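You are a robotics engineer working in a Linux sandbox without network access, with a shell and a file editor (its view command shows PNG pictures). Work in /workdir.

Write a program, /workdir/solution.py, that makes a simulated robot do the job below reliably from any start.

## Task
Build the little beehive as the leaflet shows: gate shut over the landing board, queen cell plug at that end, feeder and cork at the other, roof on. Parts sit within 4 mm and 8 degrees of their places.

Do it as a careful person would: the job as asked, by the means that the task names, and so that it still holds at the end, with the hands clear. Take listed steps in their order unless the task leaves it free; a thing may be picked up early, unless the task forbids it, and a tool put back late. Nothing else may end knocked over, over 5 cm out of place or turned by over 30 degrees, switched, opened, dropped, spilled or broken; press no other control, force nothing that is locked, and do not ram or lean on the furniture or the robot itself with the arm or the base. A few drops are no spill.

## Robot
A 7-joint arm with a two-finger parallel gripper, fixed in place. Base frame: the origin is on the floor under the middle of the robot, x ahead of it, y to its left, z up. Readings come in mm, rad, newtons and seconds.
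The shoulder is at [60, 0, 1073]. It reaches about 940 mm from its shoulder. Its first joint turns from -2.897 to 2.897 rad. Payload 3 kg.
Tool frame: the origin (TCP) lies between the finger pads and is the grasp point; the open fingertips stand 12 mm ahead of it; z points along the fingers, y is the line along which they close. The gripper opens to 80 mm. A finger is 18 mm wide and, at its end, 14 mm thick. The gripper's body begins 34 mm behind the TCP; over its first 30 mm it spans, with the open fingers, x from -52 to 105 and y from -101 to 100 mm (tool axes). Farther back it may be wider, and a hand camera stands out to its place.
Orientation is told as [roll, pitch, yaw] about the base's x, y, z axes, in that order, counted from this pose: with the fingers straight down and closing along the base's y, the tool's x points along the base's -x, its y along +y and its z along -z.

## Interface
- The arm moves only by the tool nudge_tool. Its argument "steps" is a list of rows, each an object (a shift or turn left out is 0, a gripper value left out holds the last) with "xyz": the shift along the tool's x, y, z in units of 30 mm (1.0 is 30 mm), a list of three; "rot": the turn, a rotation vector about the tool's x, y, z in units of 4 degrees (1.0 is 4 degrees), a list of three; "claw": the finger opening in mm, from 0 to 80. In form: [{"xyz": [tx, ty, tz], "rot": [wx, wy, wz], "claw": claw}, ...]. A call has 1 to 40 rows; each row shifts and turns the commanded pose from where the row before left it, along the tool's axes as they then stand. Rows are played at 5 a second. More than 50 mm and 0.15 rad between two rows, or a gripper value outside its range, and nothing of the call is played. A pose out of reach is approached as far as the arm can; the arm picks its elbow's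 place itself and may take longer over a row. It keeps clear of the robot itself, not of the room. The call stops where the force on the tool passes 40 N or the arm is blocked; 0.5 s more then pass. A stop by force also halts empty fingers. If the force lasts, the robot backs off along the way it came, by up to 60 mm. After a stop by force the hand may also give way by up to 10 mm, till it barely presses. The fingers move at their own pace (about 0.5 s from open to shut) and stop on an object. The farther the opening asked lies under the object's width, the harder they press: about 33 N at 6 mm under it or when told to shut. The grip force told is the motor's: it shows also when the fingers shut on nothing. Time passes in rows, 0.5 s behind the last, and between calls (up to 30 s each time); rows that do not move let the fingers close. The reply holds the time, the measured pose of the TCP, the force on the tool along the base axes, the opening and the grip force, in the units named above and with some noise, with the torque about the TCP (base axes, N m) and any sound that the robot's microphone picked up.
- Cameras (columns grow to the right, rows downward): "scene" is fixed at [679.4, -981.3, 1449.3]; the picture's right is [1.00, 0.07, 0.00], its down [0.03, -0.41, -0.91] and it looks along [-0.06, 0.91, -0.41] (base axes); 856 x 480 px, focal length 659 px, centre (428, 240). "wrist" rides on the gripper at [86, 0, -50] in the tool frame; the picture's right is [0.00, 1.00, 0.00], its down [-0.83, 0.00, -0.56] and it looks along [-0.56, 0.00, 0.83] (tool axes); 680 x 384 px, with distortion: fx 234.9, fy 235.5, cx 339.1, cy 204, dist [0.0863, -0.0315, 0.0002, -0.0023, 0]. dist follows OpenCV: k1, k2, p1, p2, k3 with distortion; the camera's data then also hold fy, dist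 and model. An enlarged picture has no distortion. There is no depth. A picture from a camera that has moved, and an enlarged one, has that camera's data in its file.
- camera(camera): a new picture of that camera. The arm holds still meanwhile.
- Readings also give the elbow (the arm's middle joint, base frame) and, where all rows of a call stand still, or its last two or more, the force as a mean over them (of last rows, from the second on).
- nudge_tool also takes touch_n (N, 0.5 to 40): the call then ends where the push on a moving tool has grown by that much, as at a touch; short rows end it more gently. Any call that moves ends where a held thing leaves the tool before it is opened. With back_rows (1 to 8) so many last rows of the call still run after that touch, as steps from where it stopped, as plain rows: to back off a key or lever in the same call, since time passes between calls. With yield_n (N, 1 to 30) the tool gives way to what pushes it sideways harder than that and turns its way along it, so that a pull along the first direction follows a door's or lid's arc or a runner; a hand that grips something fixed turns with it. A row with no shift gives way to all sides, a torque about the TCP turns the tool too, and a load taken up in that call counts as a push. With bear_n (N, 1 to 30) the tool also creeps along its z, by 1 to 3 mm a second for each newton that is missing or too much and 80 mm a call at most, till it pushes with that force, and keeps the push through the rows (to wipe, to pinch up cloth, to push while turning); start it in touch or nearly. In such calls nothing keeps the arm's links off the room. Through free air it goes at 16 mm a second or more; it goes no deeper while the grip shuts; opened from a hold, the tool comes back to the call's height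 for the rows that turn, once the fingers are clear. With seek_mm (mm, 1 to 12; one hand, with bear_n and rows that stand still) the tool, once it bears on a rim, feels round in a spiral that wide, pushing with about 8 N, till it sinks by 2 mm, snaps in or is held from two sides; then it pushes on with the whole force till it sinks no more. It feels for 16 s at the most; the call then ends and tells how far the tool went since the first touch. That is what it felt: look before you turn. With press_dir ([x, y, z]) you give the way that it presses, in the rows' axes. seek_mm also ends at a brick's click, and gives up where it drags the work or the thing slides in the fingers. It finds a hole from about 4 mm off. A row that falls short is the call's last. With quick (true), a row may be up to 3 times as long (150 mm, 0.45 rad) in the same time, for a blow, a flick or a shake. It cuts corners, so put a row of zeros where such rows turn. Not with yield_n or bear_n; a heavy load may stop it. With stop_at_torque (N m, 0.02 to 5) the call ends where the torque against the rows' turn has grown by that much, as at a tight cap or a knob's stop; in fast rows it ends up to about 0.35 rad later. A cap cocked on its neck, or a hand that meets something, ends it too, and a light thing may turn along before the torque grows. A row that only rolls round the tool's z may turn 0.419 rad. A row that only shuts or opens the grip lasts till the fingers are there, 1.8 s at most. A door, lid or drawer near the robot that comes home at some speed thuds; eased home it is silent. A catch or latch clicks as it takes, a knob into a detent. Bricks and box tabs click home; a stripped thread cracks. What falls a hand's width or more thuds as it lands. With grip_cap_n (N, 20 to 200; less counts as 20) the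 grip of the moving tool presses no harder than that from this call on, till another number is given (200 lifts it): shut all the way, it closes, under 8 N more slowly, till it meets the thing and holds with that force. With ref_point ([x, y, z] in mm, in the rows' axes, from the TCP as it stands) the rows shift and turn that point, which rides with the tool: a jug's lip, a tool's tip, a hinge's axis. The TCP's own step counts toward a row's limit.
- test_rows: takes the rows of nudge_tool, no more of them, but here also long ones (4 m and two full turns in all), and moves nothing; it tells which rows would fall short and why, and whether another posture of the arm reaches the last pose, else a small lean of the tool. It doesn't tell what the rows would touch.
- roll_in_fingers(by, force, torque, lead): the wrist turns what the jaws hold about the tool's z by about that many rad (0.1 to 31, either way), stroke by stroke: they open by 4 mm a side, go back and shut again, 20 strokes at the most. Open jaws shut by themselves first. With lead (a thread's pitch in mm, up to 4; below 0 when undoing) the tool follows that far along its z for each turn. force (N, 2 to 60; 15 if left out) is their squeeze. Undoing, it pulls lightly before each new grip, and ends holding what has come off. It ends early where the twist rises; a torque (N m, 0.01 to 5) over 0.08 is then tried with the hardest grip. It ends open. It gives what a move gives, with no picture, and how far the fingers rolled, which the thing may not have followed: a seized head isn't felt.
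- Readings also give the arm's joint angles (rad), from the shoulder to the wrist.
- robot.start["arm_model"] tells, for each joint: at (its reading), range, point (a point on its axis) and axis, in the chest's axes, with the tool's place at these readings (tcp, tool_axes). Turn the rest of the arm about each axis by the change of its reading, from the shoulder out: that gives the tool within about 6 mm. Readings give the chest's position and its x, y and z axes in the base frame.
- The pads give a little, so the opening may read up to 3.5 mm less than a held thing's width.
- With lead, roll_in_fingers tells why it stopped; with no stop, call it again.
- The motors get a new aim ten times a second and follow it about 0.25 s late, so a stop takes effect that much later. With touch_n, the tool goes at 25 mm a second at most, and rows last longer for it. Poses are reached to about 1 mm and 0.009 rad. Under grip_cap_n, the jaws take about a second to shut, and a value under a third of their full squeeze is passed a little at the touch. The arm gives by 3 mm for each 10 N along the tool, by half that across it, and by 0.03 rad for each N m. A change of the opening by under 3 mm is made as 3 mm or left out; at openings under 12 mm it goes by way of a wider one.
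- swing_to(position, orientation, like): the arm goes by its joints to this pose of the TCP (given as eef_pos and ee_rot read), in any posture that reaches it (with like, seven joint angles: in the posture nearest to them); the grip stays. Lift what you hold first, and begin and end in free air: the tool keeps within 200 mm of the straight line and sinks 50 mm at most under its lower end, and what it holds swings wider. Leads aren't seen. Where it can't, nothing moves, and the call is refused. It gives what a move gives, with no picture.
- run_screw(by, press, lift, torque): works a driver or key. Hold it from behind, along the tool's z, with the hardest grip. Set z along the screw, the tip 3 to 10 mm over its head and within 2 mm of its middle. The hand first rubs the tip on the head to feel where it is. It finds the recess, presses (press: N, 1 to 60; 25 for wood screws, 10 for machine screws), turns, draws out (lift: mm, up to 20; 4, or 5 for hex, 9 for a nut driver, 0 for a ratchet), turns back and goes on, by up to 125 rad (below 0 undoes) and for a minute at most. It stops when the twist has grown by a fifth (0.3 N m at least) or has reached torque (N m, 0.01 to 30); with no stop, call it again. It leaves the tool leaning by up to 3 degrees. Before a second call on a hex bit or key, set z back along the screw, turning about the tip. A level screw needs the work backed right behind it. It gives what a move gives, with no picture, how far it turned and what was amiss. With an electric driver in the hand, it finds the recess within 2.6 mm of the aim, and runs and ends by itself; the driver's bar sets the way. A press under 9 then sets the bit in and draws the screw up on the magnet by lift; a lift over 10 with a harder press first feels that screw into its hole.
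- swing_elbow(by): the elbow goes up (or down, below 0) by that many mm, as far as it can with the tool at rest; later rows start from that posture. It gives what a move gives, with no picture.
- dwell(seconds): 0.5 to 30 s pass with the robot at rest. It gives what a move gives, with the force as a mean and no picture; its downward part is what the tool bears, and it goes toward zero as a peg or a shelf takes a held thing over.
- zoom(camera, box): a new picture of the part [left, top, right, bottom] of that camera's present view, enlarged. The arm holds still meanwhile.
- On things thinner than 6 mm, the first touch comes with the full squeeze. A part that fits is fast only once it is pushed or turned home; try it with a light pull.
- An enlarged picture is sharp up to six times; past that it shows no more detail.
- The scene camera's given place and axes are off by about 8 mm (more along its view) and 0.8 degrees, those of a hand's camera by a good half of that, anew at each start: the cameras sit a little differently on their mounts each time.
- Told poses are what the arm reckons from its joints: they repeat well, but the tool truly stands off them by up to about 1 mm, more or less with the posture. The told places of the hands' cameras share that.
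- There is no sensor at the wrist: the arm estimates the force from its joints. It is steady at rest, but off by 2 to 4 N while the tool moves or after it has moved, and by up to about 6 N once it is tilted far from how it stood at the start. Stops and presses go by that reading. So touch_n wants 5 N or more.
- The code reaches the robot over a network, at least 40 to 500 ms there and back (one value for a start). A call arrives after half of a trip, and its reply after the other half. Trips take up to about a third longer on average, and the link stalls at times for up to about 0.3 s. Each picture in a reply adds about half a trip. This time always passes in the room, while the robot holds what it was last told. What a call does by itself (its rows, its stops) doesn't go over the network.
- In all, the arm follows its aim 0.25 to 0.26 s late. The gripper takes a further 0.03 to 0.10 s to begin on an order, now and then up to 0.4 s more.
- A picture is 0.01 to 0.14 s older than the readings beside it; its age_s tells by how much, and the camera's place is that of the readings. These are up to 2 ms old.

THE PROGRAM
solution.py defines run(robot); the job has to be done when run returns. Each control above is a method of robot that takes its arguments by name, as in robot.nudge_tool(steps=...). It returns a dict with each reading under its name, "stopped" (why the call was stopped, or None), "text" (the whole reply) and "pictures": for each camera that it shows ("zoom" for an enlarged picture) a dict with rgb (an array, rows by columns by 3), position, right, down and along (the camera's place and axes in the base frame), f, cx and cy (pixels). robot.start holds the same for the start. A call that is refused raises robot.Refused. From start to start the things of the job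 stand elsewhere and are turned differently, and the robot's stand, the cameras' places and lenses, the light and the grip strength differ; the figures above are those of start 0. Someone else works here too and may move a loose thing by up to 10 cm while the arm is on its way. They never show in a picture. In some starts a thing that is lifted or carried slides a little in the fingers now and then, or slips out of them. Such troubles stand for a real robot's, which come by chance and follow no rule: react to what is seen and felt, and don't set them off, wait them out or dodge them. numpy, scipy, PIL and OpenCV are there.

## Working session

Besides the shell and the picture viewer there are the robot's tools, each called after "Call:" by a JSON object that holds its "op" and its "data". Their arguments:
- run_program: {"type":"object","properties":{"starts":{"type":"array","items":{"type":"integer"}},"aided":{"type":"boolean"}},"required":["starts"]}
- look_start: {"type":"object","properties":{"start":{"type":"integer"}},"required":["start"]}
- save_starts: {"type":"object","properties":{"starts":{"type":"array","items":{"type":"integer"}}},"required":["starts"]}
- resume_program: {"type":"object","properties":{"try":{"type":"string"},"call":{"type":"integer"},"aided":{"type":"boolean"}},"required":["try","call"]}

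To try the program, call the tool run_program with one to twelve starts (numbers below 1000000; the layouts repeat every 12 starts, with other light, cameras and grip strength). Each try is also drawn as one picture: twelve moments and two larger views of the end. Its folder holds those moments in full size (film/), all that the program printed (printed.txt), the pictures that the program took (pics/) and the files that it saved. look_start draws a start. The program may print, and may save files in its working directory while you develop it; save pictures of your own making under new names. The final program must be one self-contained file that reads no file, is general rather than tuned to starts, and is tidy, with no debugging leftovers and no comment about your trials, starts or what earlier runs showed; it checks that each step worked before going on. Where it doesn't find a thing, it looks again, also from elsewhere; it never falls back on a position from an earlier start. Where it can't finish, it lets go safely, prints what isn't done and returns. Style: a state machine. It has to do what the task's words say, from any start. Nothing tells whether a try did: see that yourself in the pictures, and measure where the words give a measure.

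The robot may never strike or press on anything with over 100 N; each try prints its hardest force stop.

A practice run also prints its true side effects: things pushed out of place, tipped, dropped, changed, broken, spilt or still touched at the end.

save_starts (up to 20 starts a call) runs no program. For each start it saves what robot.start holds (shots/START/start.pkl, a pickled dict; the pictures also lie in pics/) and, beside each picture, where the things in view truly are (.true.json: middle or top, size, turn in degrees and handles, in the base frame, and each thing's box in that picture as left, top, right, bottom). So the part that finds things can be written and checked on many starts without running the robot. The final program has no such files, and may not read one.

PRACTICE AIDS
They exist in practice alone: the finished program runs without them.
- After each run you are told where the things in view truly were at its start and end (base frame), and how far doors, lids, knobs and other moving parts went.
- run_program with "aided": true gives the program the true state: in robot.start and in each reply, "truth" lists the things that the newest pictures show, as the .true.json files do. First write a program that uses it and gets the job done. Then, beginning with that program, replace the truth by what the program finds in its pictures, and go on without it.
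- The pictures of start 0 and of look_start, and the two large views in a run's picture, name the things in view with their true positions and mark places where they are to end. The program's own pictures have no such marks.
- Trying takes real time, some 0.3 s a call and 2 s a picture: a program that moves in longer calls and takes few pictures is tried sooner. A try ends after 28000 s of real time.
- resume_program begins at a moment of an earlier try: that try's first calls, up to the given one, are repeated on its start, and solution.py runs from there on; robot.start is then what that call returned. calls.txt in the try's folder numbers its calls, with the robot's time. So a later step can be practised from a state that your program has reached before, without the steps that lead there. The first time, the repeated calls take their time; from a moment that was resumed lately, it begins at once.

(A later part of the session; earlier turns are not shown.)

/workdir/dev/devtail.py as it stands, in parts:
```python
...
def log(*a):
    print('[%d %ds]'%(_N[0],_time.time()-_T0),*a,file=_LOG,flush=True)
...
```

```bash
cd /workdir && cat > /tmp/offs.py <<'E'
import sys,re,glob,numpy as np
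for f in sorted(glob.glob('/workdir/runs/%s*/log.txt'%sys.argv[1])):
    step=None;L=open(f).read().split('\n')
    for i,l in enumerate(L):
        if 'STATE' in l: step=l.split('STATE')[1]
        if '  measure ' in l:
            m=re.findall(r'\[([^\]]*)\]',l);off=np.array(m[-1].split(),float)
            n=np.linalg.norm([off[0],off[1],max(off[2],0)])
            if 2.0<n<4.5: print(f.split('/')[-2],step,off,l.split(']')[-1],round(n,2),'->',next(x for x in L[i:] if 'STATE' in x).split('STATE')[1])
E
python3 /tmp/offs.py 029; python3 /tmp/offs.py 024; cat runs/029_start97/printed.txt | head -20
```

```text
029_start103  check first frame [ 1.87 -0.12  0.95]  0.2 2.1 ->  choose first frame
029_start98  check second cover [-1.65 -0.98  1.37]  0.3 2.36 ->  choose second cover
024_start73  check first frame [ 2.18 -0.72  0.57]  0.5 2.37 ->  choose first frame
024_start79  check feeder [ 2.04 -0.47 -0.  ]  0.7 2.09 ->  choose feeder
024_start79  check queen cell plug [ 3.5  -1.84  0.02]  0.2 3.95 ->  press queen cell plug
024_start79  check queen cell plug [ 2.92 -1.59 -0.79]  0.3 3.32 ->  choose queen cell plug
024_start81  check first cover [ 1.84 -0.41  0.9 ]  0.4 2.09 ->  choose first cover
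The hive is built.
```

```bash
cd /workdir && W=200 ./lgs 024_start79 "STATE locate first cover" 90 | grep -v "  line\b" | head -70; ls runs/024_start79/*.jpg | tail -22
```

```text
[353 792s] route hold [25. 0. 17. 0. 180. 0.] tool polar [5.93 683.45 757.53 0. -0. 115.95] berth hive [32.39 596.43 877.96 0. 0. 86.8 ]
[353 792s] STATE grasp first cover
[356 797s] sight cover 1.1 [-0.29 -0. -0.3 -0. 0. 0.01]
[359 801s] gap 56.2
[362 807s] confirm hive 0.66 [0.33 -0.2 -0.15]
[365 811s] line 55 miss [0.35 0.65] [-0.2 -0.22 0. -0.16 0.13 -0.31] merit 0.87 grip [0.37 -0.04 0.09 -0.17 0.2 0.22] anchor 0.68 [-0.12 -0.22 -0. ]
[367 813s] line 8 miss [0.45 0.82] [-0.31 0.45 -0.34 0.02 0.03 -0.27] merit 0.97 grip [0.39 -0.04 0.03 -0.19 0.16 0.23] anchor 0.63 [0.06 0.38 -0.09]
[369 816s] line 8 miss [0.14 0.3 ] [0.1 0.2 -0.3 0.01 0.02 -0.07] merit 0.97 grip [0.39 -0.05 0.02 -0.22 0.16 0.24] anchor 0.64 [0.35 0.01 0.29]
[370 818s] down (0, 0) height 0.7 [-0.4 2. 0.3]
[373 820s] STATE check first cover
[378 826s] confirm hive 0.58 [-0.4 0.29 -0.13]
[378 827s] measure [0.42 0.92 0.92] [-0.28 16.77 -0.46] 0.3
[378 827s] STATE shove first cover
[381 833s] confirm hive 0.57 [-0.35 -0.25 -0.04]
[384 840s] shoved [-0.5 3.7 0.2] [-0.93 -0.48 -0.19 -0.1 0.11 -0.11]
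[386 841s] STATE check first cover
[391 850s] confirm hive 0.71 [0.26 -0.14 0.06]
[391 853s] measure [0.9 0.34 0.34] [-0.02 -0.48 0.23] 0.1
[391 854s] CHECKPOINT 391 10 table 740.5
[391 855s] STATE drag second cover
[391 886s] drag cover [17.12 676.8 768.35 0. -0. 90. ] [18.03 -48.16 0. ]
[394 895s] sight cover 0.92 [-0.03 -0.31 0.02 0.05 0.02 0.05]
[403 907s] sight cover 1.08 [0.42 -3.34 -0.43 -0.15 -0.02 3.4 ]
[403 907s] dragged [18.07 -42.9 0. ] [-0.15 -0.02 3.4 ]
[404 907s] route hold [0. 0. 17. 0. 180. 0.] tool polar [13.21 683.14 757.61 -0. -0. 37.33] berth hive [29.94 634.37 895.56 -0. -0.24 89.2 ]
[404 907s] STATE grasp second cover
[407 910s] sight cover 0.95 [-0.42 0.07 -0.06 0.13 -0.08 0.04]
[410 913s] gap 56.5
[414 922s] confirm hive 0.75 [0.3 -0.21 -0.04]
[418 926s] line 40 miss [0.26 0.42] [-0.19 0.23 -0.23 0.2 -0.04 0.13] merit 0.76 grip [0.26 -0.03 0.05 -0.02 -0.05 0.15] anchor 0.77 [0.01 0.21 -0.01]
[420 929s] line 8 miss [0.27 0.95] [-0.18 -0.71 0.69 -0.21 0.05 0.17] merit 0.80 grip [0.26 -0.04 0.04 0.04 -0.05 0.17] anchor 0.80 [0.11 -0.31 0.01]
[422 932s] line 8 miss [0.28 0.78] [-0.19 -0.54 -0.29 -0.18 0.04 0.16] merit 0.79 grip [0.27 -0.04 0.03 0.03 -0.05 0.17] anchor 0.80 [0.04 0.08 -0.03]
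[424 935s] line 8 miss [0.39 0.65] [-0.27 0.33 0.31 0.24 0.04 -0.23] merit 0.78 grip [0.27 -0.05 0.03 0.02 -0.05 0.17] anchor 0.79 [0.04 0.08 0.03]
[425 938s] down (0, 0) height 0.3 [-0.4 4.8 -1. ]
[428 940s] STATE check second cover
[433 945s] confirm hive 0.75 [-0.08 0.3 0. ]
[433 946s] measure [0.93 0.58 0.83 0.73] [1.37 0.03 0.26] 0.3
[433 947s] CHECKPOINT 433 11 table 740.5
[438 953s] sight plug 1.01 [-0.31 -0.43 -0.34 -0.09 0.25 0.03]
[438 953s] STATE drag queen cell plug
[438 954s] drag plug [12.53 502.09 772.54 0. -0. 28.45] [-11.07 -20.16 0. ]
[441 957s] sight plug 0.93 [0.42 0.62 0.3 0.17 0.24 -0.33]
[449 965s] sight plug 1.11 [-2.08 -0.66 -0.26 0.02 -0.3 0.13]
[449 965s] dragged [-4.31 -8.38 -0.6 ] [0.02 -0.3 0.13]
[450 978s] route hold [0. 4.5 -7. 90. -0. 0. ] tool polar [10.12 502.55 755.07 0. -0. 51.05] berth None [8.57 615.48 755.03 -0. -0. -68.57]
[450 978s] STATE grasp queen cell plug
[453 981s] sight plug 0.93 [0.57 0.17 0.1 -0.09 0.51 -0.03]
[456 984s] gap 41.2
[460 995s] line 25 miss [0.16 0.52] [0.1 0.39 0.74 -0.49 0.17 -0.08] merit 0.61 grip [0.49 -0.21 -0.25 -0.48 -0.47 0.39] anchor 0.00 [0. 0. 0.]
[461 997s] down (0, 0) height 0.1 [0.8 1.6 0.3]
[469 1004s] sight plug 1.0 [-0.42 -0.1 0.33 -0.21 0.22 -0.13]
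[470 1005s] route hold [0. 6.8 14. 95.51 95.51 -47.62] tool polar [9.24 635.48 757.38 -0.23 0.6 20.94] berth cover [29.32 578.22 891.11 0.92 -0. 89.69]
[470 1005s] STATE grasp queen cell plug
[473 1008s] sight plug 0.96 [-0.14 0.36 0.16 -0.28 -0.14 0.15]
[476 1010s] gap 18.8
[482 1021s] confirm hive 0.7 [1.15 -0.01 -0.07]
[486 1025s] line 45 miss [0.23 0.48] [0.26 -0.57 0.95 0.22 0.11 -0.13] merit 0.75 grip [-0.98 -0.01 0.49 0.11 0.24 -0.02] anchor 0.96 [-0.59 0. 0.09]
[488 1027s] line 24 miss [2.76 0.64] [2.8 -0.71 -0.18 0.17 0.1 -0.02] merit 0.66 grip [-1.14 -0.03 0.59 0.01 0.24 -0.1 ] anchor 0.82 [1. 3.16 -0. ]
[490 1029s] line 24 miss [0.87 0.08] [-0.84 -0.12 -0.28 0.14 0.05 0.24] merit 0.68 grip [-1.03 -0.06 0.53 0.05 0.26 0.01] anchor 0.80 [-0.2 -1.94 -0.35]
[492 1031s] line 24 miss [3.28 0.42] [-3.19 -0.43 -0.24 0.16 0.09 0.8 ] merit 0.67 grip [-1.07 -0.09 0.55 -0.13 0.29 -0.12] anchor 0.79 [0.26 -2.38 -0.33]
[494 1034s] line 24 miss [0.65 0.33] [0.57 0.53 0.45 -0.54 -0.14 -0.4 ] merit 0.75 grip [-1.12 0.02 0.57 0.19 0.21 -0.02] anchor 0.00 [-0.75 1.79 0.38]
[496 1036s] line 24 miss [1.53 2.22] [1.5 2.17 -0.12 -0.01 0.07 -0.85] merit 0.70 grip [-1.17 -0.08 0.59 -0.12 0.16 -0.13] anchor 0.70 [-2.34 1.42 0.76]
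[497 1039s] down (0, 0) height 0.4 [0.9 -0.4 -0.7]
[500 1041s] STATE check queen cell plug
[505 1048s] confirm hive 0.65 [-1.33 0.13 0.08]
[505 1049s] measure [0.99 0.97 0.97 0.37] [3.5 -1.84 0.02] 0.2
[505 1049s] STATE press queen cell plug
[509 1056s] pressed [-4.4 -1.5 26.1] [-0.5 -0.65 0.49 0.4 0.11 -0.13]
[510 1058s] STATE check queen cell plug
[515 1063s] confirm hive 0.63 [-0.1 0.05 0.06]
runs/024_start79/v492_line_plug.jpg
runs/024_start79/v494_line_plug.jpg
runs/024_start79/v496_line_plug.jpg
runs/024_start79/v505_check0_plug.jpg
runs/024_start79/v505_check1_plug.jpg
runs/024_start79/v515_check0_plug.jpg
runs/024_start79/v515_check1_plug.jpg
runs/024_start79/v520_sight_cork.jpg
runs/024_start79/v524_sight_cork.jpg
runs/024_start79/v533_line_cork.jpg
runs/024_start79/v535_line_cork.jpg
runs/024_start79/v537_line_cork.jpg
runs/024_start79/v539_line_cork.jpg
runs/024_start79/v548_check0_cork.jpg
runs/024_start79/v548_check1_cork.jpg
runs/024_start79/v551_sight_roof.jpg
runs/024_start79/v559_sight_roof.jpg
runs/024_start79/v563_sight_roof.jpg
runs/024_start79/v571_line_roof.jpg
runs/024_start79/v573_line_roof.jpg
runs/024_start79/v582_check0_roof.jpg
runs/024_start79/v582_check1_roof.jpg
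```

Call:
{"op": "run_program", "data": {"starts": [108,109,110,111,112,113,114,115,116,117,118,119]}}

```text
start 108: the program ran to its end; ended at 2297 s after 1075 calls; force stops 0; side effects: none; picture: runs/031_start108/film.png
truly, at the start (base frame, mm): hive floor middle [561.0, 330.0, 816.0], turned 138.0 degrees; notched side wall middle [385.0, 442.0, 790.0], turned -45.0 degrees; notched side wall middle [435.0, 491.0, 790.0], turned -45.0 degrees; blue end wall middle [484.0, 541.0, 804.0], turned -45.0 degrees; entrance wall middle [322.0, 378.0, 804.0], turned -45.0 degrees; wax frame middle [212.0, 516.0, 782.0], turned -45.0 degrees; wax frame middle [258.0, 562.0, 782.0], turned -45.0 degrees; wax frame middle [304.0, 608.0, 782.0], turned -45.0 degrees; red feeder middle [578.0, 576.0, 782.0], turned 152.0 degrees; entrance gate middle [546.0, 170.0, 758.0], turned 125.0 degrees; cover board middle [752.0, 325.0, 748.0], turned 49.0 degrees; cover board middle [733.0, 103.0, 748.0], turned -43.0 degrees; queen cell plug middle [624.0, 75.0, 750.0], turned 152.0 degrees; cork stopper middle [697.0, 4.0, 773.0], turned -45.0 degrees; hive roof middle [891.0, 187.0, 766.0], turned -114.0 degrees
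truly, at the end (base frame, mm): hive floor middle [562.0, 331.0, 816.0], turned 139.0 degrees; notched side wall middle [602.0, 276.0, 814.0], turned -131.0 degrees; blue end wall middle [504.0, 264.0, 828.0], turned -41.0 degrees; cover board middle [534.0, 298.0, 864.0], turned 139.0 degrees; cover board middle [572.0, 342.0, 864.0], turned -41.0 degrees; hive roof middle [553.0, 318.0, 897.0], turned -41.0 degrees; leaflet middle [789.0, 600.0, 873.0], turned -50.0 degrees
The hive is built.

start 109: the program ran to its end; ended at 878 s after 565 calls; force stops 0; side effects: none; picture: runs/031_start109/film.png
truly, at the start (base frame, mm): hive floor middle [546.0, 502.0, 816.0], turned 133.0 degrees; notched side wall middle [315.0, 513.0, 790.0], turned -45.0 degrees; notched side wall middle [364.0, 562.0, 790.0], turned -45.0 degrees; blue end wall middle [414.0, 612.0, 804.0], turned -45.0 degrees; entrance wall middle [251.0, 449.0, 804.0], turned -45.0 degrees; wax frame middle [141.0, 587.0, 782.0], turned -45.0 degrees; wax frame middle [187.0, 633.0, 782.0], turned -45.0 degrees; wax frame middle [233.0, 679.0, 782.0], turned -45.0 degrees; red feeder middle [361.0, 796.0, 782.0], turned 46.0 degrees; entrance gate middle [422.0, 303.0, 745.0], turned 102.0 degrees; cover board middle [604.0, 321.0, 748.0], turned 12.0 degrees; cover board middle [713.0, 121.0, 748.0], turned -25.0 degrees; queen cell plug middle [504.0, 255.0, 750.0], turned -117.0 degrees; cork stopper middle [626.0, 74.0, 773.0], turned -45.0 degrees; hive roof middle [890.0, 319.0, 766.0], turned -120.0 degrees
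truly, at the end (base frame, mm): hive floor middle [549.0, 506.0, 816.0], turned 133.0 degrees; notched side wall middle [583.0, 449.0, 814.0], turned 43.0 degrees; blue end wall middle [484.0, 445.0, 828.0], turned -47.0 degrees; cover board middle [560.0, 517.0, 864.0], turned 133.0 degrees; cover board middle [518.0, 475.0, 864.0], turned 133.0 degrees; hive roof middle [539.0, 495.0, 897.0], turned -47.0 degrees; leaflet middle [716.0, 677.0, 873.0], turned -41.0 degrees
The hive is built.

start 110: the program ran to its end; ended at 905 s after 577 calls; force stops 0; side effects: none; picture: runs/031_start110/film.png
truly, at the start (base frame, mm): hive floor middle [491.0, 392.0, 816.0], turned 125.0 degrees; notched side wall middle [315.0, 513.0, 790.0], turned -45.0 degrees; notched side wall middle [364.0, 562.0, 790.0], turned -45.0 degrees; blue end wall middle [414.0, 612.0, 804.0], turned -45.0 degrees; entrance wall middle [251.0, 449.0, 804.0], turned -45.0 degrees; wax frame middle [141.0, 587.0, 782.0], turned -45.0 degrees; wax frame middle [187.0, 633.0, 782.0], turned -45.0 degrees; wax frame middle [233.0, 679.0, 782.0], turned -45.0 degrees; red feeder middle [367.0, 839.0, 782.0], turned 175.0 degrees; entrance gate middle [410.0, 208.0, 745.0], turned -123.0 degrees; cover board middle [629.0, 274.0, 748.0], turned -144.0 degrees; cover board middle [680.0, 106.0, 748.0], turned 138.0 degrees; queen cell plug middle [497.0, 175.0, 750.0], turned 105.0 degrees; cork stopper middle [626.0, 74.0, 773.0], turned -45.0 degrees; hive roof middle [836.0, 241.0, 766.0], turned 42.0 degrees
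truly, at the end (base frame, mm): hive floor middle [493.0, 392.0, 816.0], turned 125.0 degrees; notched side wall middle [520.0, 329.0, 814.0], turned -145.0 degrees; blue end wall middle [420.0, 341.0, 828.0], turned -55.0 degrees; cover board middle [458.0, 366.0, 864.0], turned -54.0 degrees; cover board middle [506.0, 400.0, 864.0], turned 125.0 degrees; hive roof middle [482.0, 382.0, 897.0], turned 125.0 degrees; leaflet middle [631.0, 637.0, 873.0], turned -55.0 degrees
The hive is built.

start 111: the program ran to its end; ended at 1019 s after 546 calls; force stops 0; side effects: none; picture: runs/031_start111/film.png
truly, at the start (base frame, mm): hive floor middle [593.0, 309.0, 816.0], turned -43.0 degrees; notched side wall middle [421.0, 407.0, 790.0], turned -45.0 degrees; notched side wall middle [470.0, 456.0, 790.0], turned -45.0 degrees; blue end wall middle [520.0, 506.0, 804.0], turned -45.0 degrees; entrance wall middle [357.0, 343.0, 804.0], turned -45.0 degrees; wax frame middle [247.0, 481.0, 782.0], turned -45.0 degrees; wax frame middle [293.0, 527.0, 782.0], turned -45.0 degrees; wax frame middle [339.0, 573.0, 782.0], turned -45.0 degrees; red feeder middle [521.0, 683.0, 782.0], turned -63.0 degrees; entrance gate middle [676.0, 123.0, 745.0], turned 54.0 degrees; cover board middle [780.0, 259.0, 748.0], turned 47.0 degrees; cover board middle [817.0, 43.0, 748.0], turned -52.0 degrees; queen cell plug middle [534.0, 156.0, 750.0], turned 77.0 degrees; cork stopper middle [732.0, -32.0, 773.0], turned -45.0 degrees; hive roof middle [917.0, 177.0, 766.0], turned -54.0 degrees
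truly, at the end (base frame, mm): hive floor middle [593.0, 307.0, 816.0], turned -43.0 degrees; notched side wall middle [651.0, 273.0, 814.0], turned -133.0 degrees; entrance wall middle [550.0, 261.0, 828.0], turned -43.0 degrees; entrance gate middle [541.0, 252.0, 809.0], turned -42.0 degrees; cover board middle [623.0, 339.0, 864.0], turned 137.0 degrees; cover board middle [583.0, 295.0, 864.0], turned -43.0 degrees; hive roof middle [602.0, 318.0, 897.0], turned -43.0 degrees; leaflet middle [817.0, 549.0, 873.0], turned -43.0 degrees
The hive is built.

start 112: the program ran to its end; ended at 1453 s after 683 calls; force stops 0; side effects: none; picture: runs/031_start112/film.png
truly, at the start (base frame, mm): hive floor middle [522.0, 311.0, 816.0], turned -43.0 degrees; notched side wall middle [385.0, 442.0, 790.0], turned -45.0 degrees; notched side wall middle [435.0, 491.0, 790.0], turned -45.0 degrees; blue end wall middle [484.0, 541.0, 804.0], turned -45.0 degrees; entrance wall middle [322.0, 378.0, 804.0], turned -45.0 degrees; wax frame middle [212.0, 516.0, 782.0], turned -45.0 degrees; wax frame middle [258.0, 562.0, 782.0], turned -45.0 degrees; wax frame middle [304.0, 608.0, 782.0], turned -45.0 degrees; red feeder middle [389.0, 726.0, 782.0], turned 120.0 degrees; entrance gate middle [552.0, 142.0, 785.0], turned -45.0 degrees; cover board middle [693.0, 244.0, 748.0], turned 40.0 degrees; cover board middle [758.0, 42.0, 748.0], turned -37.0 degrees; queen cell plug middle [578.0, 189.0, 750.0], turned -175.0 degrees; cork stopper middle [697.0, 4.0, 773.0], turned -45.0 degrees; hive roof middle [924.0, 161.0, 766.0], turned -60.0 degrees
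truly, at the end (base frame, mm): hive floor middle [523.0, 310.0, 816.0], turned -43.0 degrees; notched side wall middle [581.0, 276.0, 814.0], turned -133.0 degrees; entrance wall middle [480.0, 263.0, 828.0], turned -43.0 degrees; entrance gate middle [472.0, 254.0, 809.0], turned -43.0 degrees; cover board middle [512.0, 299.0, 864.0], turned 137.0 degrees; cover board middle [553.0, 341.0, 864.0], turned -43.0 degrees; hive roof middle [534.0, 319.0, 897.0], turned -42.0 degrees; leaflet middle [766.0, 556.0, 873.0], turned -55.0 degrees
The hive is built.

start 113: the program ran to its end; ended at 1553 s after 694 calls; force stops 0; side effects: none; picture: runs/031_start113/film.png
truly, at the start (base frame, mm): hive floor middle [471.0, 363.0, 816.0], turned -46.0 degrees; notched side wall middle [350.0, 477.0, 790.0], turned -45.0 degrees; notched side wall middle [400.0, 527.0, 790.0], turned -45.0 degrees; blue end wall middle [449.0, 576.0, 804.0], turned -45.0 degrees; entrance wall middle [286.0, 414.0, 804.0], turned -45.0 degrees; wax frame middle [177.0, 552.0, 782.0], turned -45.0 degrees; wax frame middle [223.0, 598.0, 782.0], turned -45.0 degrees; wax frame middle [269.0, 643.0, 782.0], turned -45.0 degrees; red feeder middle [381.0, 735.0, 782.0], turned -171.0 degrees; entrance gate middle [589.0, 206.0, 745.0], turned 115.0 degrees; cover board middle [630.0, 315.0, 748.0], turned 58.0 degrees; cover board middle [688.0, 156.0, 748.0], turned -45.0 degrees; queen cell plug middle [575.0, 85.0, 750.0], turned -136.0 degrees; cork stopper middle [661.0, 39.0, 773.0], turned -45.0 degrees; hive roof middle [905.0, 221.0, 766.0], turned 21.0 degrees
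truly, at the end (base frame, mm): hive floor middle [472.0, 363.0, 816.0], turned -46.0 degrees; notched side wall middle [528.0, 325.0, 814.0], turned -136.0 degrees; blue end wall middle [536.0, 425.0, 828.0], turned -46.0 degrees; entrance wall middle [426.0, 319.0, 828.0], turned -46.0 degrees; entrance gate middle [417.0, 311.0, 809.0], turned -46.0 degrees; cover board middle [504.0, 393.0, 864.0], turned 134.0 degrees; cover board middle [460.0, 353.0, 864.0], turned -46.0 degrees; queen cell plug middle [461.0, 353.0, 865.0], turned -108.0 degrees; cork stopper middle [504.0, 394.0, 875.0], turned -9.0 degrees; hive roof middle [985.0, 279.0, 766.0], turned 22.0 degrees
Not done: roof - there is no grip on the roof

start 114: the program ran to its end; ended at 791 s after 361 calls; force stops 0; side effects: none; picture: runs/031_start114/film.png
truly, at the start (base frame, mm): hive floor middle [538.0, 376.0, 816.0], turned -39.0 degrees; notched side wall middle [385.0, 513.0, 790.0], turned -45.0 degrees; notched side wall middle [435.0, 562.0, 790.0], turned -45.0 degrees; blue end wall middle [484.0, 612.0, 804.0], turned -45.0 degrees; entrance wall middle [322.0, 449.0, 804.0], turned -45.0 degrees; wax frame middle [212.0, 587.0, 782.0], turned -45.0 degrees; wax frame middle [258.0, 633.0, 782.0], turned -45.0 degrees; wax frame middle [304.0, 679.0, 782.0], turned -45.0 degrees; red feeder middle [400.0, 771.0, 782.0], turned -179.0 degrees; entrance gate middle [449.0, 237.0, 745.0], turned 88.0 degrees; cover board middle [674.0, 297.0, 748.0], turned 48.0 degrees; cover board middle [762.0, 104.0, 748.0], turned -45.0 degrees; queen cell plug middle [609.0, 148.0, 750.0], turned -95.0 degrees; cork stopper middle [697.0, 74.0, 773.0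], turned -45.0 degrees; hive roof middle [851.0, 246.0, 766.0], turned 45.0 degrees
truly, at the end (base frame, mm): hive floor middle [538.0, 375.0, 816.0], turned -39.0 degrees; notched side wall middle [599.0, 345.0, 814.0], turned -129.0 degrees; notched side wall middle [497.0, 429.0, 814.0], turned -129.0 degrees; blue end wall middle [484.0, 612.0, 804.0], turned -45.0 degrees; entrance wall middle [359.0, 523.0, 766.0], turned -127.0 degrees; wax frame middle [212.0, 587.0, 782.0], turned -45.0 degrees; wax frame middle [258.0, 633.0, 782.0], turned -45.0 degrees; wax frame middle [304.0, 679.0, 782.0], turned -45.0 degrees; red feeder middle [400.0, 771.0, 782.0], turned -179.0 degrees; entrance gate middle [449.0, 237.0, 745.0], turned 88.0 degrees; cover board middle [674.0, 297.0, 748.0], turned 48.0 degrees; cover board middle [762.0, 104.0, 748.0], turned -45.0 degrees; queen cell plug middle [609.0, 148.0, 750.0], turned -95.0 degrees; cork stopper middle [697.0, 74.0, 773.0], turned -45.0 degrees; hive roof middle [851.0, 246.0, 766.0], turned 45.0 degrees
Not done: entrance wall, blue wall, gate, first frame, second frame, third frame, feeder, first cover, second cover, queen cell plug, cork, roof - there is no grip on the entrance wall

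start 115: the program ran to its end; ended at 1074 s after 661 calls; force stops 0; side effects: none; picture: runs/031_start115/film.png
truly, at the start (base frame, mm): hive floor middle [576.0, 298.0, 816.0], turned -61.0 degrees; notched side wall middle [421.0, 407.0, 790.0], turned -45.0 degrees; notched side wall middle [470.0, 456.0, 790.0], turned -45.0 degrees; blue end wall middle [520.0, 506.0, 804.0], turned -45.0 degrees; entrance wall middle [357.0, 343.0, 804.0], turned -45.0 degrees; wax frame middle [247.0, 481.0, 782.0], turned -45.0 degrees; wax frame middle [293.0, 527.0, 782.0], turned -45.0 degrees; wax frame middle [339.0, 573.0, 782.0], turned -45.0 degrees; red feeder middle [420.0, 707.0, 782.0], turned -109.0 degrees; entrance gate middle [433.0, 188.0, 745.0], turned -115.0 degrees; cover board middle [708.0, 199.0, 748.0], turned 47.0 degrees; cover board middle [754.0, 49.0, 748.0], turned -58.0 degrees; queen cell plug middle [560.0, 97.0, 750.0], turned -119.0 degrees; cork stopper middle [732.0, -32.0, 773.0], turned -45.0 degrees; hive roof middle [907.0, 164.0, 766.0], turned 156.0 degrees
truly, at the end (base frame, mm): hive floor middle [575.0, 295.0, 816.0], turned -60.0 degrees; notched side wall middle [621.0, 245.0, 814.0], turned 30.0 degrees; entrance gate middle [510.0, 258.0, 809.0], turned -60.0 degrees; cover board middle [613.0, 317.0, 864.0], turned 120.0 degrees; cover board middle [562.0, 287.0, 864.0], turned -60.0 degrees; hive roof middle [588.0, 301.0, 897.0], turned 120.0 degrees; leaflet middle [763.0, 546.0, 873.0], turned -31.0 degrees
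The hive is built.

start 116: the program ran to its end; ended at 1016 s after 563 calls; force stops 0; side effects: none; picture: runs/031_start116/film.png
truly, at the start (base frame, mm): hive floor middle [663.0, 384.0, 816.0], turned -134.0 degrees; notched side wall middle [421.0, 407.0, 790.0], turned -45.0 degrees; notched side wall middle [470.0, 456.0, 790.0], turned -45.0 degrees; blue end wall middle [520.0, 506.0, 804.0], turned -45.0 degrees; entrance wall middle [357.0, 343.0, 804.0], turned -45.0 degrees; wax frame middle [247.0, 481.0, 782.0], turned -45.0 degrees; wax frame middle [293.0, 527.0, 782.0], turned -45.0 degrees; wax frame middle [339.0, 573.0, 782.0], turned -45.0 degrees; red feeder middle [419.0, 663.0, 782.0], turned 125.0 degrees; entrance gate middle [513.0, 227.0, 745.0], turned -40.0 degrees; cover board middle [706.0, 157.0, 748.0], turned 47.0 degrees; cover board middle [774.0, 11.0, 748.0], turned -49.0 degrees; queen cell plug middle [591.0, 157.0, 750.0], turned -166.0 degrees; cork stopper middle [732.0, -32.0, 773.0], turned -45.0 degrees; hive roof middle [928.0, 114.0, 766.0], turned -55.0 degrees
truly, at the end (base frame, mm): hive floor middle [661.0, 385.0, 816.0], turned -134.0 degrees; notched side wall middle [625.0, 328.0, 814.0], turned -44.0 degrees; blue end wall middle [725.0, 324.0, 828.0], turned -134.0 degrees; entrance gate middle [607.0, 438.0, 809.0], turned -134.0 degrees; cover board middle [650.0, 395.0, 864.0], turned 46.0 degrees; cover board middle [692.0, 355.0, 864.0], turned -134.0 degrees; hive roof middle [672.0, 375.0, 897.0], turned -134.0 degrees; leaflet middle [856.0, 538.0, 873.0], turned -45.0 degrees
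The hive is built.

start 117: the program ran to its end; ended at 993 s after 652 calls; force stops 1, the hardest at 40 N; side effects: none; picture: runs/031_start117/film.png
truly, at the start (base frame, mm): hive floor middle [586.0, -35.0, 816.0], turned -89.0 degrees; notched side wall middle [585.0, 140.0, 790.0], turned -90.0 degrees; notched side wall middle [655.0, 140.0, 790.0], turned -90.0 degrees; blue end wall middle [725.0, 140.0, 804.0], turned -90.0 degrees; entrance wall middle [495.0, 140.0, 804.0], turned -90.0 degrees; wax frame middle [515.0, 315.0, 782.0], turned -90.0 degrees; wax frame middle [580.0, 315.0, 782.0], turned -90.0 degrees; wax frame middle [645.0, 315.0, 782.0], turned -90.0 degrees; red feeder middle [878.0, 373.0, 782.0], turned -34.0 degrees; entrance gate middle [561.0, -196.0, 745.0], turned 130.0 degrees; cover board middle [665.0, -212.0, 748.0], turned 24.0 degrees; cover board middle [575.0, -397.0, 748.0], turned -95.0 degrees; queen cell plug middle [523.0, -280.0, 750.0], turned 121.0 degrees; cork stopper middle [495.0, -390.0, 773.0], turned -90.0 degrees; hive roof middle [759.0, -495.0, 766.0], turned 45.0 degrees
truly, at the end (base frame, mm): hive floor middle [680.0, -45.0, 816.0], turned -88.0 degrees; notched side wall middle [693.0, 21.0, 814.0], turned -178.0 degrees; entrance wall middle [617.0, -47.0, 828.0], turned -88.0 degrees; entrance gate middle [604.0, -48.0, 809.0], turned -88.0 degrees; cover board middle [665.0, -45.0, 864.0], turned 92.0 degrees; cover board middle [724.0, -44.0, 864.0], turned -89.0 degrees; hive roof middle [695.0, -46.0, 897.0], turned 92.0 degrees; leaflet middle [952.0, 63.0, 873.0], turned -80.0 degrees
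The hive is built.

start 118: the program ran to its end; ended at 1190 s after 659 calls; force stops 0; side effects: none; picture: runs/031_start118/film.png
truly, at the start (base frame, mm): hive floor middle [618.0, 310.0, 816.0], turned -44.0 degrees; notched side wall middle [456.0, 442.0, 790.0], turned -45.0 degrees; notched side wall middle [506.0, 491.0, 790.0], turned -45.0 degrees; blue end wall middle [555.0, 541.0, 804.0], turned -45.0 degrees; entrance wall middle [392.0, 378.0, 804.0], turned -45.0 degrees; wax frame middle [283.0, 516.0, 782.0], turned -45.0 degrees; wax frame middle [329.0, 562.0, 782.0], turned -45.0 degrees; wax frame middle [375.0, 608.0, 782.0], turned -45.0 degrees; red feeder middle [543.0, 712.0, 782.0], turned -143.0 degrees; entrance gate middle [511.0, 184.0, 745.0], turned -64.0 degrees; cover board middle [765.0, 247.0, 748.0], turned 48.0 degrees; cover board middle [799.0, 79.0, 748.0], turned -45.0 degrees; queen cell plug middle [645.0, 98.0, 750.0], turned 123.0 degrees; cork stopper middle [767.0, 4.0, 773.0], turned -45.0 degrees; hive roof middle [922.0, 180.0, 766.0], turned 47.0 degrees
truly, at the end (base frame, mm): hive floor middle [619.0, 308.0, 816.0], turned -44.0 degrees; notched side wall middle [676.0, 272.0, 814.0], turned -134.0 degrees; entrance wall middle [574.0, 263.0, 828.0], turned -44.0 degrees; entrance gate middle [566.0, 254.0, 809.0], turned -44.0 degrees; cover board middle [651.0, 340.0, 864.0], turned 136.0 degrees; cover board middle [609.0, 298.0, 864.0], turned -44.0 degrees; hive roof middle [630.0, 319.0, 897.0], turned 136.0 degrees; leaflet middle [884.0, 548.0, 873.0], turned -48.0 degrees
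The hive is built.

start 119: the program ran to its end; ended at 991 s after 596 calls; force stops 0; side effects: none; picture: runs/031_start119/film.png
truly, at the start (base frame, mm): hive floor middle [491.0, 423.0, 816.0], turned 128.0 degrees; notched side wall middle [350.0, 548.0, 790.0], turned -45.0 degrees; notched side wall middle [400.0, 598.0, 790.0], turned -45.0 degrees; blue end wall middle [449.0, 647.0, 804.0], turned -45.0 degrees; entrance wall middle [286.0, 484.0, 804.0], turned -45.0 degrees; wax frame middle [177.0, 622.0, 782.0], turned -45.0 degrees; wax frame middle [223.0, 668.0, 782.0], turned -45.0 degrees; wax frame middle [269.0, 714.0, 782.0], turned -45.0 degrees; red feeder middle [398.0, 769.0, 782.0], turned 137.0 degrees; entrance gate middle [576.0, 292.0, 745.0], turned 117.0 degrees; cover board middle [696.0, 382.0, 748.0], turned 48.0 degrees; cover board middle [723.0, 175.0, 748.0], turned -45.0 degrees; queen cell plug middle [578.0, 191.0, 750.0], turned -31.0 degrees; cork stopper middle [661.0, 110.0, 773.0], turned -45.0 degrees; hive roof middle [913.0, 274.0, 766.0], turned 87.0 degrees
truly, at the end (base frame, mm): hive floor middle [493.0, 425.0, 816.0], turned 128.0 degrees; notched side wall middle [523.0, 364.0, 814.0], turned -141.0 degrees; blue end wall middle [423.0, 369.0, 828.0], turned -52.0 degrees; cover board middle [460.0, 398.0, 864.0], turned 128.0 degrees; cover board middle [505.0, 435.0, 864.0], turned -52.0 degrees; hive roof middle [482.0, 416.0, 897.0], turned 129.0 degrees
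The hive is built.
```

```bash
cd /workdir && cp -r src src_031
./inj 031; W=200 ./lgs 031_start113 "STATE locate roof" 40
```

```text
== 031_start108 [1074 2788s] S
  [88] NOMINAL !88:arm did not arrive (stopped in row !88:second side wall slipped out of fi >found[433 493 789] up [0 0.01 1 ] >place OK
  [267] NOMINAL !267:arm did not arrive (stopped in row !267:gate slipped out of fingers >found[671 239 749] up [-0.01 -1 0 ] >stage !321:gate is not where it was !413:gate is not in sight !504:gate is not in sight >found[377 436 783] up [0 -0.48 0.88] >stage >found[620 201 744] up [0.01 0.97 0.22] >place !657:gate slipped out o
== 031_start109 [564 1110s] ST
== 031_start110 [576 1232s] ST
== 031_start111 [545 1308s] ST
== 031_start112 [682 1856s] ST
  [435] NOMINAL !435:fingers missed queen cell plug >found[578 197 750] up [0 1 -0.01] >stage !470:fingers missed queen cell plug >found[577 203 750] up [0 1 -0.01] >stage >found[692 247 748] up [0 0.97 0.23] >stage >place OK
== 031_start113 [693 1814s] ST
  [528] NOMINAL !528:roof is not where it was >found[986 278 766] up [0 -0 1] !549:there is no grip on roof >found[986 278 766] up [-0 -0 1] !569:there is no grip on roof >found[986 278 766] up [0 0 1] !589:there is no grip on roof >found[986 278 766] up [0 -0 1] !610:there is no grip on roof >found[986 278 766] up [-0 -0 1] !63
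== 031_start114 [360 1066s] ST
  [188] NOMINAL !188:entrance wall slipped out of finge >found[359 522 766] up [0 0.98 -0.19] !212:there is no grip on entrance wall >found[360 522 766] up [0 0.98 -0.19] !233:there is no grip on entrance wall >found[359 523 766] up [0 0.98 -0.19] !253:there is no grip on entrance wall >found[359 522 766] up [0 0.98 -0.19] !274:
== 031_start115 [660 1380s] ST
== 031_start116 [562 1265s] ST
== 031_start117 [651 1262s] ST
  [40] NOMINAL !40:hive is not where it was OK
== 031_start118 [658 1494s] ST
  [258] NOMINAL !258:arm did not arrive (stopped in row !258:second frame slipped out of finger >found[327 563 781] up [0 0.01 1 ] >place OK
  [314] NOMINAL !314:arm did not arrive (stopped in row !314:third frame slipped out of fingers >found[377 606 782] up [0 -0.01 1 ] >place OK
== 031_start119 [595 1331s] ST
  [451] NOMINAL !451:arm did not arrive (stopped in row !451:queen cell plug slipped out of fin >found[628 262 747] up [0 0.97 0.24] >place OK
[525 1227s] STATE drag roof
[525 1227s] drag roof [14.56 815.24 781.81 0. -0.17 0. ] [-29.81 -11.64 0. ]
[528 1232s] sight roof 0.11 [-0.55 0.64 -0.15 0. 0.02 0.29]
[528 1232s] SETBACK the roof is not where it was
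[528 1232s] STATE recover roof
[549 1294s] refind roof [986. 278. 766.] (np.float64(1.18), array([986., 278., 766.]), array([0., -0., 1.]))
[549 1294s] refound roof [986. 278. 766.] up [0. -0. 1.]
[549 1310s] RESCUE None
[549 1310s] SETBACK there is no grip on the roof
[549 1310s] STATE recover roof
[569 1370s] refind roof [986. 278. 766.] (1.17, array([986., 278., 766.]), array([-0., -0., 1.]))
[569 1370s] refound roof [986. 278. 766.] up [-0. -0. 1.]
[569 1384s] RESCUE None
[569 1384s] SETBACK there is no grip on the roof
[569 1384s] STATE recover roof
[589 1444s] refind roof [986. 278. 766.] (np.float64(1.17), array([986., 278., 766.]), array([0., 0., 1.]))
[589 1444s] refound roof [986. 278. 766.] up [0. 0. 1.]
[589 1453s] RESCUE None
[589 1453s] SETBACK there is no grip on the roof
[589 1453s] STATE recover roof
[610 1517s] refind roof [986. 278. 766.] (1.16, array([986., 278., 766.]), array([0., -0., 1.]))
[610 1517s] refound roof [986. 278. 766.] up [0. -0. 1.]
[610 1528s] RESCUE None
[610 1528s] SETBACK there is no grip on the roof
[610 1528s] STATE recover roof
[631 1589s] refind roof [986. 278. 766.] (1.17, array([986., 278., 766.]), array([-0., -0., 1.]))
[631 1589s] refound roof [986. 278. 766.] up [-0. -0. 1.]
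[631 1599s] RESCUE None
[631 1599s] SETBACK there is no grip on the roof
[631 1599s] STATE recover roof
[651 1655s] refind roof [986. 278. 766.] (np.float64(1.19), array([986., 278., 766.]), array([0., -0., 1.]))
[651 1655s] refound roof [986. 278. 766.] up [0. -0. 1.]
[651 1665s] RESCUE None
[651 1665s] SETBACK there is no grip on the roof
[651 1665s] STATE recover roof
[672 1723s] refind roof [986. 278. 766.] (np.float64(1.18), array([986., 278., 767.]), array([0., 0., 1.]))
[672 1723s] refound roof [986. 278. 767.] up [0. 0. 1.]
[672 1733s] RESCUE None
[672 1733s] SETBACK there is no grip on the roof
[672 1733s] STATE recover roof
```

```bash
cd /workdir && W=200 ./lgs 031_start114 "STATE locate entrance" 50;  grep -n -B12 -A12 "force on the tool\|40 N\|passed" runs/031_start117/log.txt | cut -c1-220 | head -60
```

```text
[104 400s] route hold [0. 0. 111.9 -180. 0. 0. ] tool polar [59.59 522.98 852.43 -0. -0. 75.38] berth hive [36.74 550.05 876. -0. -0. 103.8 ]
[104 400s] STATE grasp entrance wall
[107 405s] sight entrance 1.18 [0.37 0.76 -0.37 0.03 -0.02 0.08]
[110 408s] gap 11.2
[113 415s] confirm hive 0.8 [0.56 -0.24 0.23]
[116 419s] line 148 miss [8.8 1.07] [-8.66 0.52 -0.39 0.43 3.14 0.55] merit 0.25 grip [-2.3 0.1 0.48 0.63 -3.28 -0.24] anchor 0.81 [-0.25 0.05 -0.01]
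[118 422s] line 148 miss [3.66 2.13] [3.61 1.79 -2.06 0.77 -1.73 -0.34] merit 0.28 grip [-1.19 0.1 1.73 0.96 -0.76 0.15] anchor 0.83 [0.29 0.05 0.01]
[120 425s] line 148 miss [4.5 3.2] [4.33 -1.72 2.02 -0.91 -1.28 -1.51] merit 0.31 grip [0.42 0.06 -0.87 -0.2 -0.17 1.69] anchor 0.81 [0.06 0.06 -0.02]
[122 428s] line 148 miss [4.09 2.23] [3.73 0.9 -1.64 0.35 -1.36 1.35] merit 0.24 grip [0.47 0.28 1.91 0.89 0.74 -0.28] anchor 0.80 [-0.05 -0.16 0.01]
[124 431s] line 148 miss [7.1 1.25] [-6.95 0.25 -0.8 0.38 2.48 1. ] merit 0.21 grip [-2.25 0.12 1.87 0.92 -2.47 -0.45] anchor 0.80 [0.01 -0.04 -0.02]
[126 435s] line 132 miss [3.38 0.61] [3.33 0.26 1.56 -0.02 -1.23 -0.35] merit 0.21 grip [-0.57 0.32 0.8 0.95 -0.98 -0.26] anchor 0.81 [-0.11 -0.05 0.01]
[128 438s] line 132 miss [1.35 0.75] [1.31 -0.36 0.29 -0.06 -0.4 -0.4 ] merit 0.22 grip [-0.14 0.09 0.08 0.84 -1.11 -0.17] anchor 0.81 [0.1 0.19 -0. ]
[130 441s] line 132 miss [1.19 0.77] [1.09 0.35 -0.84 0.34 -0.17 0.42] merit 0.26 grip [-0.12 0.14 0.8 1.24 -0.8 -0.48] anchor 0.81 [0.07 0.28 0. ]
[132 443s] line 132 miss [1.26 1.38] [1.22 1.1 -0.44 0.33 -1.14 -0.28] merit 0.27 grip [-1.12 0.23 1.51 1.24 0.07 -0.26] anchor 0.80 [0.01 -0.33 -0.01]
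[134 446s] line 132 miss [1.37 1.65] [1.35 -1.46 0.02 -0.68 0.13 -0.19] merit 0.20 grip [0.5 0.19 1.15 0.46 -0.43 -0.28] anchor 0.82 [-0.1 -0.05 -0.02]
[135 449s] down (0, 0) height 104.3 [-1.9 -0.6 0.6]
[136 451s] down (0, 0) height 103.3 [-1.8 -0.1 -1.4]
[139 455s] line 132 miss [0.27 0.96] [0.27 0.92 -1.39 0.44 -0.71 -0.04] merit 0.24 grip [-0.62 -0.15 2.34 0.89 0.16 0.09] anchor 0.81 [0.1 0.11 0.01]
[141 458s] line 132 miss [0.58 0.84] [0.53 0.63 -1.22 0.43 -0.3 0.21] merit 0.24 grip [-0.6 -0.17 2.94 1.07 0.5 -0.1 ] anchor 0.80 [0.01 -0.08 0.01]
[143 461s] line 132 miss [0.85 0.82] [0.73 0.34 -0.23 0.23 -0.12 0.48] merit 0.25 grip [-0.07 -0.21 2.49 1.22 0.56 -0.38] anchor 0.81 [-0.07 0.03 -0.01]
[145 464s] line 132 miss [0.93 0.51] [0.91 0.38 -0.43 0.18 -0.94 -0.13] merit 0.28 grip [-1.6 -0.31 2.5 1.17 1.31 -0.25] anchor 0.81 [0.02 -0.25 -0.03]
[147 466s] line 132 miss [4.89 2.36] [-4.35 -0.35 2.44 -0.56 1.88 -2.03] merit 0.30 grip [-1.09 -0.17 0.39 0.77 -0.71 1.65] anchor 0.81 [0.15 0.47 0.03]
[148 470s] down (0.7, 0) height 102.2 [-3.7 -0.9 -1.7]
[149 471s] down (0.7, 0) height 101.9 [-3. -0.8 0.6]
[152 474s] line 132 miss [1.82 2.49] [1.28 -0.44 -2.57 -0.1 -0.29 2.08] merit 0.22 grip [-0.96 0.04 2.05 0.53 -0.55 -0.64] anchor 0.81 [-0.43 -0.28 0.01]
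[154 477s] line 132 miss [1.86 0.58] [1.85 0.54 -0.31 0.29 -1.16 0.04] merit 0.25 grip [-1.96 -0.11 1.53 0.93 0.24 -0.1 ] anchor 0.80 [0.39 0. 0.02]
[156 480s] line 132 miss [2.04 1.08] [1.97 -0.81 -0.02 -0.4 -0.16 0.27] merit 0.20 grip [-0.14 -0.12 2.04 0.61 0.18 -0.31] anchor 0.80 [-0.15 -0.05 -0.02]
[158 483s] line 132 miss [2. 0.63] [-1.96 0.31 0.98 0.14 1.04 0.33] merit 0.22 grip [-0.43 -0.17 0.83 1.15 -1.02 -0.37] anchor 0.81 [-0.16 0.12 -0.01]
[160 486s] line 132 miss [2.23 1.08] [2.17 -0.54 0.31 -0.13 -0.64 -0.54] merit 0.22 grip [0.54 0.06 1.13 0.5 0.24 -0. ] anchor 0.81 [0.13 -0.04 0.01]
[161 488s] down (-0.7, 0) height 103.3 [-3. -0.6 0.7]
[162 490s] down (-0.7, 0) height 102.1 [-2.7 -1.5 2.6]
[165 494s] line 132 miss [3.75 0.63] [-3.73 0.6 -0.33 0.25 1.21 -0.03] merit 0.24 grip [-0.77 -0.07 1.2 0.92 -0.94 0.03] anchor 0.83 [-0.04 0.12 -0.03]
[167 497s] line 132 miss [1.29 1.7 ] [1.25 -1.55 -0.37 -0.78 -0.32 0.16] merit 0.22 grip [0.01 0.18 1.22 0.21 -0.47 -0.17] anchor 0.82 [0.03 -0.02 0.01]
[169 500s] line 132 miss [1.25 1.32] [1.22 1.08 -0.83 0.57 -0.86 -0.23] merit 0.25 grip [-1.08 0.02 1.61 0.8 0.11 0.18] anchor 0.80 [-0.11 -0.24 0.05]
[171 503s] line 132 miss [1.18 1.02] [1.16 0.85 -0.44 0.38 -0.61 -0.17] merit 0.25 grip [-0.57 -0.13 2.07 0.98 0.19 0.14] anchor 0.80 [0.18 0.1 -0.03]
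[173 506s] line 132 miss [1.53 1.31] [1.31 0.44 -1.24 0.17 -0.58 0.88] merit 0.26 grip [-0.43 -0.07 2.69 1.17 0.52 -0.39] anchor 0.80 [0.11 -0.2 0. ]
[174 509s] down (0, 0.7) height 109.7 [-1.2 0. 0.3]
[175 510s] down (0, 0.7) height 99.6 [-2.3 0. 1.5]
[178 515s] line 132 miss [4.62 2.33] [-4.04 -0.19 1.41 -0.23 1.55 -2.17] merit 0.33 grip [-1.4 -0.17 0.89 0.68 -0.61 1.66] anchor 0.82 [0.05 0.34 -0. ]
[180 518s] line 132 miss [1.99 1.29] [1.9 -0.59 3.02 -0.38 0.31 -0.71] merit 0.33 grip [0.99 -0.05 -0.86 0.45 -0.81 1.68] anchor 0.80 [-0.25 -0.2 0.02]
[182 521s] line 132 miss [1.32 0.4 ] [1.29 -0.15 -0.36 -0.21 -0.16 -0.26] merit 0.36 grip [0.96 -0.14 0.12 0.64 -0.32 1.73] anchor 0.80 [-0.07 0.1 -0.02]
[184 525s] line 132 miss [1.16 0.22] [1.15 0.12 -0.72 0.26 -0.71 -0.11] merit 0.38 grip [0.39 -0.16 0.42 1.09 0.25 1.57] anchor 0.81 [0.1 0.11 -0.01]
[186 528s] line 132 miss [1.45 0.97] [1.37 -0.66 0.62 -0.01 -0.23 0.31] merit 0.32 grip [1.49 -0.02 0.03 0.46 0.11 1.65] anchor 0.81 [0.01 -0.15 0.02]
[187 532s] down (0, -0.7) height 102.7 [-3.3 -0.7 1.4]
[188 533s] SETBACK the entrance wall slipped out of the fingers
[188 533s] STATE recover entrance wall
[212 587s] refind entrance [360. 522. 766.] (np.float64(1.14), array([359., 522., 766.]), array([0. , 0.98, -0.19]))
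[212 587s] refound entrance [359. 522. 766.] up [0. 0.98 -0.19]
[212 587s] SETBACK there is no grip on the entrance wall
[212 587s] STATE recover entrance wall
39-[74 347s]   found frame 0.86 [515. 316. 782.]
40-[74 349s]   found feeder 1.03 [878. 374. 781.]
41-[74 352s]   found wall rack 0.91 [605. 141. 748.]
42-[74 357s]   found frame rack 1.03 [613. 316. 749.]
43-[74 359s]   found cover 0.98 [ 665. -211.  747.]
44-[74 359s]   found cover 0.96 [ 574. -396.  747.]
45-[74 361s]   found block 0.94 [ 495. -359.  754.]
46-[74 362s]   found stand 0.9 [ 499. -189.  750.]
47-[74 370s]   found gate 0.97 [ 560. -195.  744.]
48-[74 373s]   found plug 1.11 [ 523. -278.  749.]
49-[74 375s]   found cork 1.14 [ 495. -389.  772.]
50-[77 393s]   confirm hive 0.87 [0.04 0.27 0.04]
51:[79 395s]   stop: stopped in row 9: the force on the tool changed by as much as was asked; the commanded pose now lies on the row's line, as far along as the tool got [-1.1  1.1 -0.4]
52-[79 395s]   off [  2.42 557.37 894.51   0.     0.     0.  ] [ 0.08 -0.18 -9.59 -0.11  0.29  0.02] [249.  56. 119.] [-0.22  0.28  0.26  2.19 -0.11  0.7   0.07]
53-[80 396s]   table 738.4003937045586 739.988419117591 [('hive', array([681., -44., 821.])), ('easel', array([946.,  64., 881.])), ('roof', array([ 758., -494.,  764.])), ('side', array([654., 141., 789.])), ('side', ar
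54-[80 398s] STATE choose None
55-[80 398s] CHECKPOINT 80 0 table 740.0
56-[80 398s] STATE locate first side wall
57-[80 398s] STATE plan first side wall
58-[81 400s]   route hold [   0.     0.    97.8 -180.     0.     0. ] tool polar [ 15.05 542.76 837.79   0.     0.    75.  ] berth hive [ -9.76 646.21 861.34   0.     0.    11.09]
59-[81 400s] STATE grasp first side wall
60-[83 402s]   elbow [-0.23  0.26  0.49  2.23 -0.18  0.69 -1.18] [  9. -35.  -3.]
61-[84 403s]   elbow [-0.23  0.26  0.49  2.23 -0.18  0.69 -1.18] [  9. -35.  -3.]
62-[85 404s]   sight side 1.34 [ 0.15  1.07 -0.02  0.43  0.18 -0.06]
63-[88 407s]   gap 10.5
64-[89 408s] STATE carry first side wall
65-[91 414s]   confirm hive 0.86 [ 0.04 -0.27 -0.  ]
66-[92 415s] STATE insert first side wall
67-[94 418s]   line 148 miss [0.16 1.41] [-0.15 -1.22  0.12 -0.05  0.05  0.16] merit 0.86 grip [-0.01  0.67  1.01 -0.29 -0.04 -0.09] anchor 0.85 [ 0.01  0.14 -0.01]
68-[96 420s]   line 132 miss [0.33 0.28] [ 0.32 -0.16 -0.7  -0.04  0.02  0.1 ] merit 0.88 grip [-0.01  0.67  0.98 -0.27 -0.06 -0.08] anchor 0.84 [0.04 0.23 0.04]
69:[97 429s]   stop: stopped in row 32: the force on the tool changed by as much as was asked; the commanded pose now lies on the row's line, as far along as the tool got [-2.5 -0.6  0.9]
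70-[97 429s]   off [ -9.83 646.07 858.81  -0.     0.    11.2 ] [-0.22  0.27 -3.69  0.07 -0.05 -0.  ] [161.  60. 130.] [-0.35  0.57  0.19  1.84 -0.16  0.75 -0.1 ]
71-[97 429s]   down (0, 0) height 0.7 [-2.5 -0.6  0.9]
72-[97 429s] STATE release first side wall
73-[100 432s] STATE check first side wall
74-[105 436s]   confirm hive 0.8 [-0.01 -0.16 -0.01]
75-[105 436s]   measure [1.11 1.08] [0.12 0.06 0.26] 0.2
76-[105 436s] STATE choose first side wall
77-[105 436s] CHECKPOINT 105 1 table 740.0
78-[105 436s] STATE locate second side wall
79-[105 436s] STATE plan second side wall
80-[106 437s]   route hold [  0.    0.   97.8   0.  180.    0. ] tool polar [ 13.35 610.73 837.79   0.     0.    76.65] berth hive [  2.02 634.13 861.07   0.     0.    -0.68]
81-[106 437s] STATE grasp second side wall
--
83-[109 441s]   elbow [-0.08  0.42  0.33  1.97 -0.19  0.79 -1.21] [  8. -35.  -3.]
84-[110 442s]   sight side 1.33 [ 0.09 -1.14 -0.3  -0.65 -0.22 -0.03]
85-[113 445s]   gap 10.5
86-[114 446s] STATE carry second side wall
87-[116 452s]   confirm hive 0.8 [-0.07  0.04 -0.03]
88-[117 454s] STATE insert second side wall
89-[119 456s]   line 148 miss [1.42 1.38] [-1.4   1.1  -0.39  0.32  0.33 -0.25] merit 0.84 grip [ 0.53  0.63  1.01 -0.19  0.05  0.14] anchor 0.79 [ 0.3   0.15 -0.02]
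90-[121 458s]   line 132 miss [0.1  0.59] [ 0.07  0.29  0.07  0.08 -0.02 -0.26] merit 0.86 grip [ 0.53  0.62  1.   -0.19  0.07  0.14] anchor 0.80 [-0.03 -0.15  0.05]
91-[123 460s]   line 132 miss [0.11 0.6 ] [-0.08  0.32 -0.33  0.08  0.04  0.25] merit 0.86 grip [ 0.53  0.62  1.01 -0.19  0.07  0.14] anchor 0.80 [-0.08  0.12 -0.05]
92-[125 463s]   line 132 miss [0.12 0.56] [-0.09  0.29 -0.27  0.06  0.06  0.24] merit 0.86 grip [ 0.53  0.62  1.01 -0.18  0.08  0.13] anchor 0.81 [-0.02  0.02  0.01]
93-[127 465s]   line 132 miss [0.14 0.6 ] [-0.12  0.32 -0.27  0.07  0.08  0.25] merit 0.85 grip [ 0.53  0.64  1.01 -0.19  0.08  0.12] anchor 0.81 [0.   0.04 0.  ]
94-[129 467s]   line 132 miss [0.19 0.66] [-0.16  0.36  0.59  0.04  0.1  -0.27] merit 0.86 grip [ 0.54  0.63  1.01 -0.18  0.08  0.13] anchor 0.80 [0.08 0.2  0.01]
95:[130 475s]   stop: stopped in row 32: the force on the tool changed by as much as was asked; the commanded pose now lies on the row's line, as far along as the tool got [-0.8  0.3  2. ]
96-[130 475s]   off [  1.96 634.78 859.33  -0.    -0.    -0.78] [-0.38 -0.84 -3.17  0.06 -0.02 -0.03] [173.  59. 118.] [-0.06  0.54  0.09  1.89 -0.07  0.72  0.06]
97-[130 475s]   down (0, 0) height 0.2 [-0.8  0.3  2. ]
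98-[130 475s] STATE release second side wall
```

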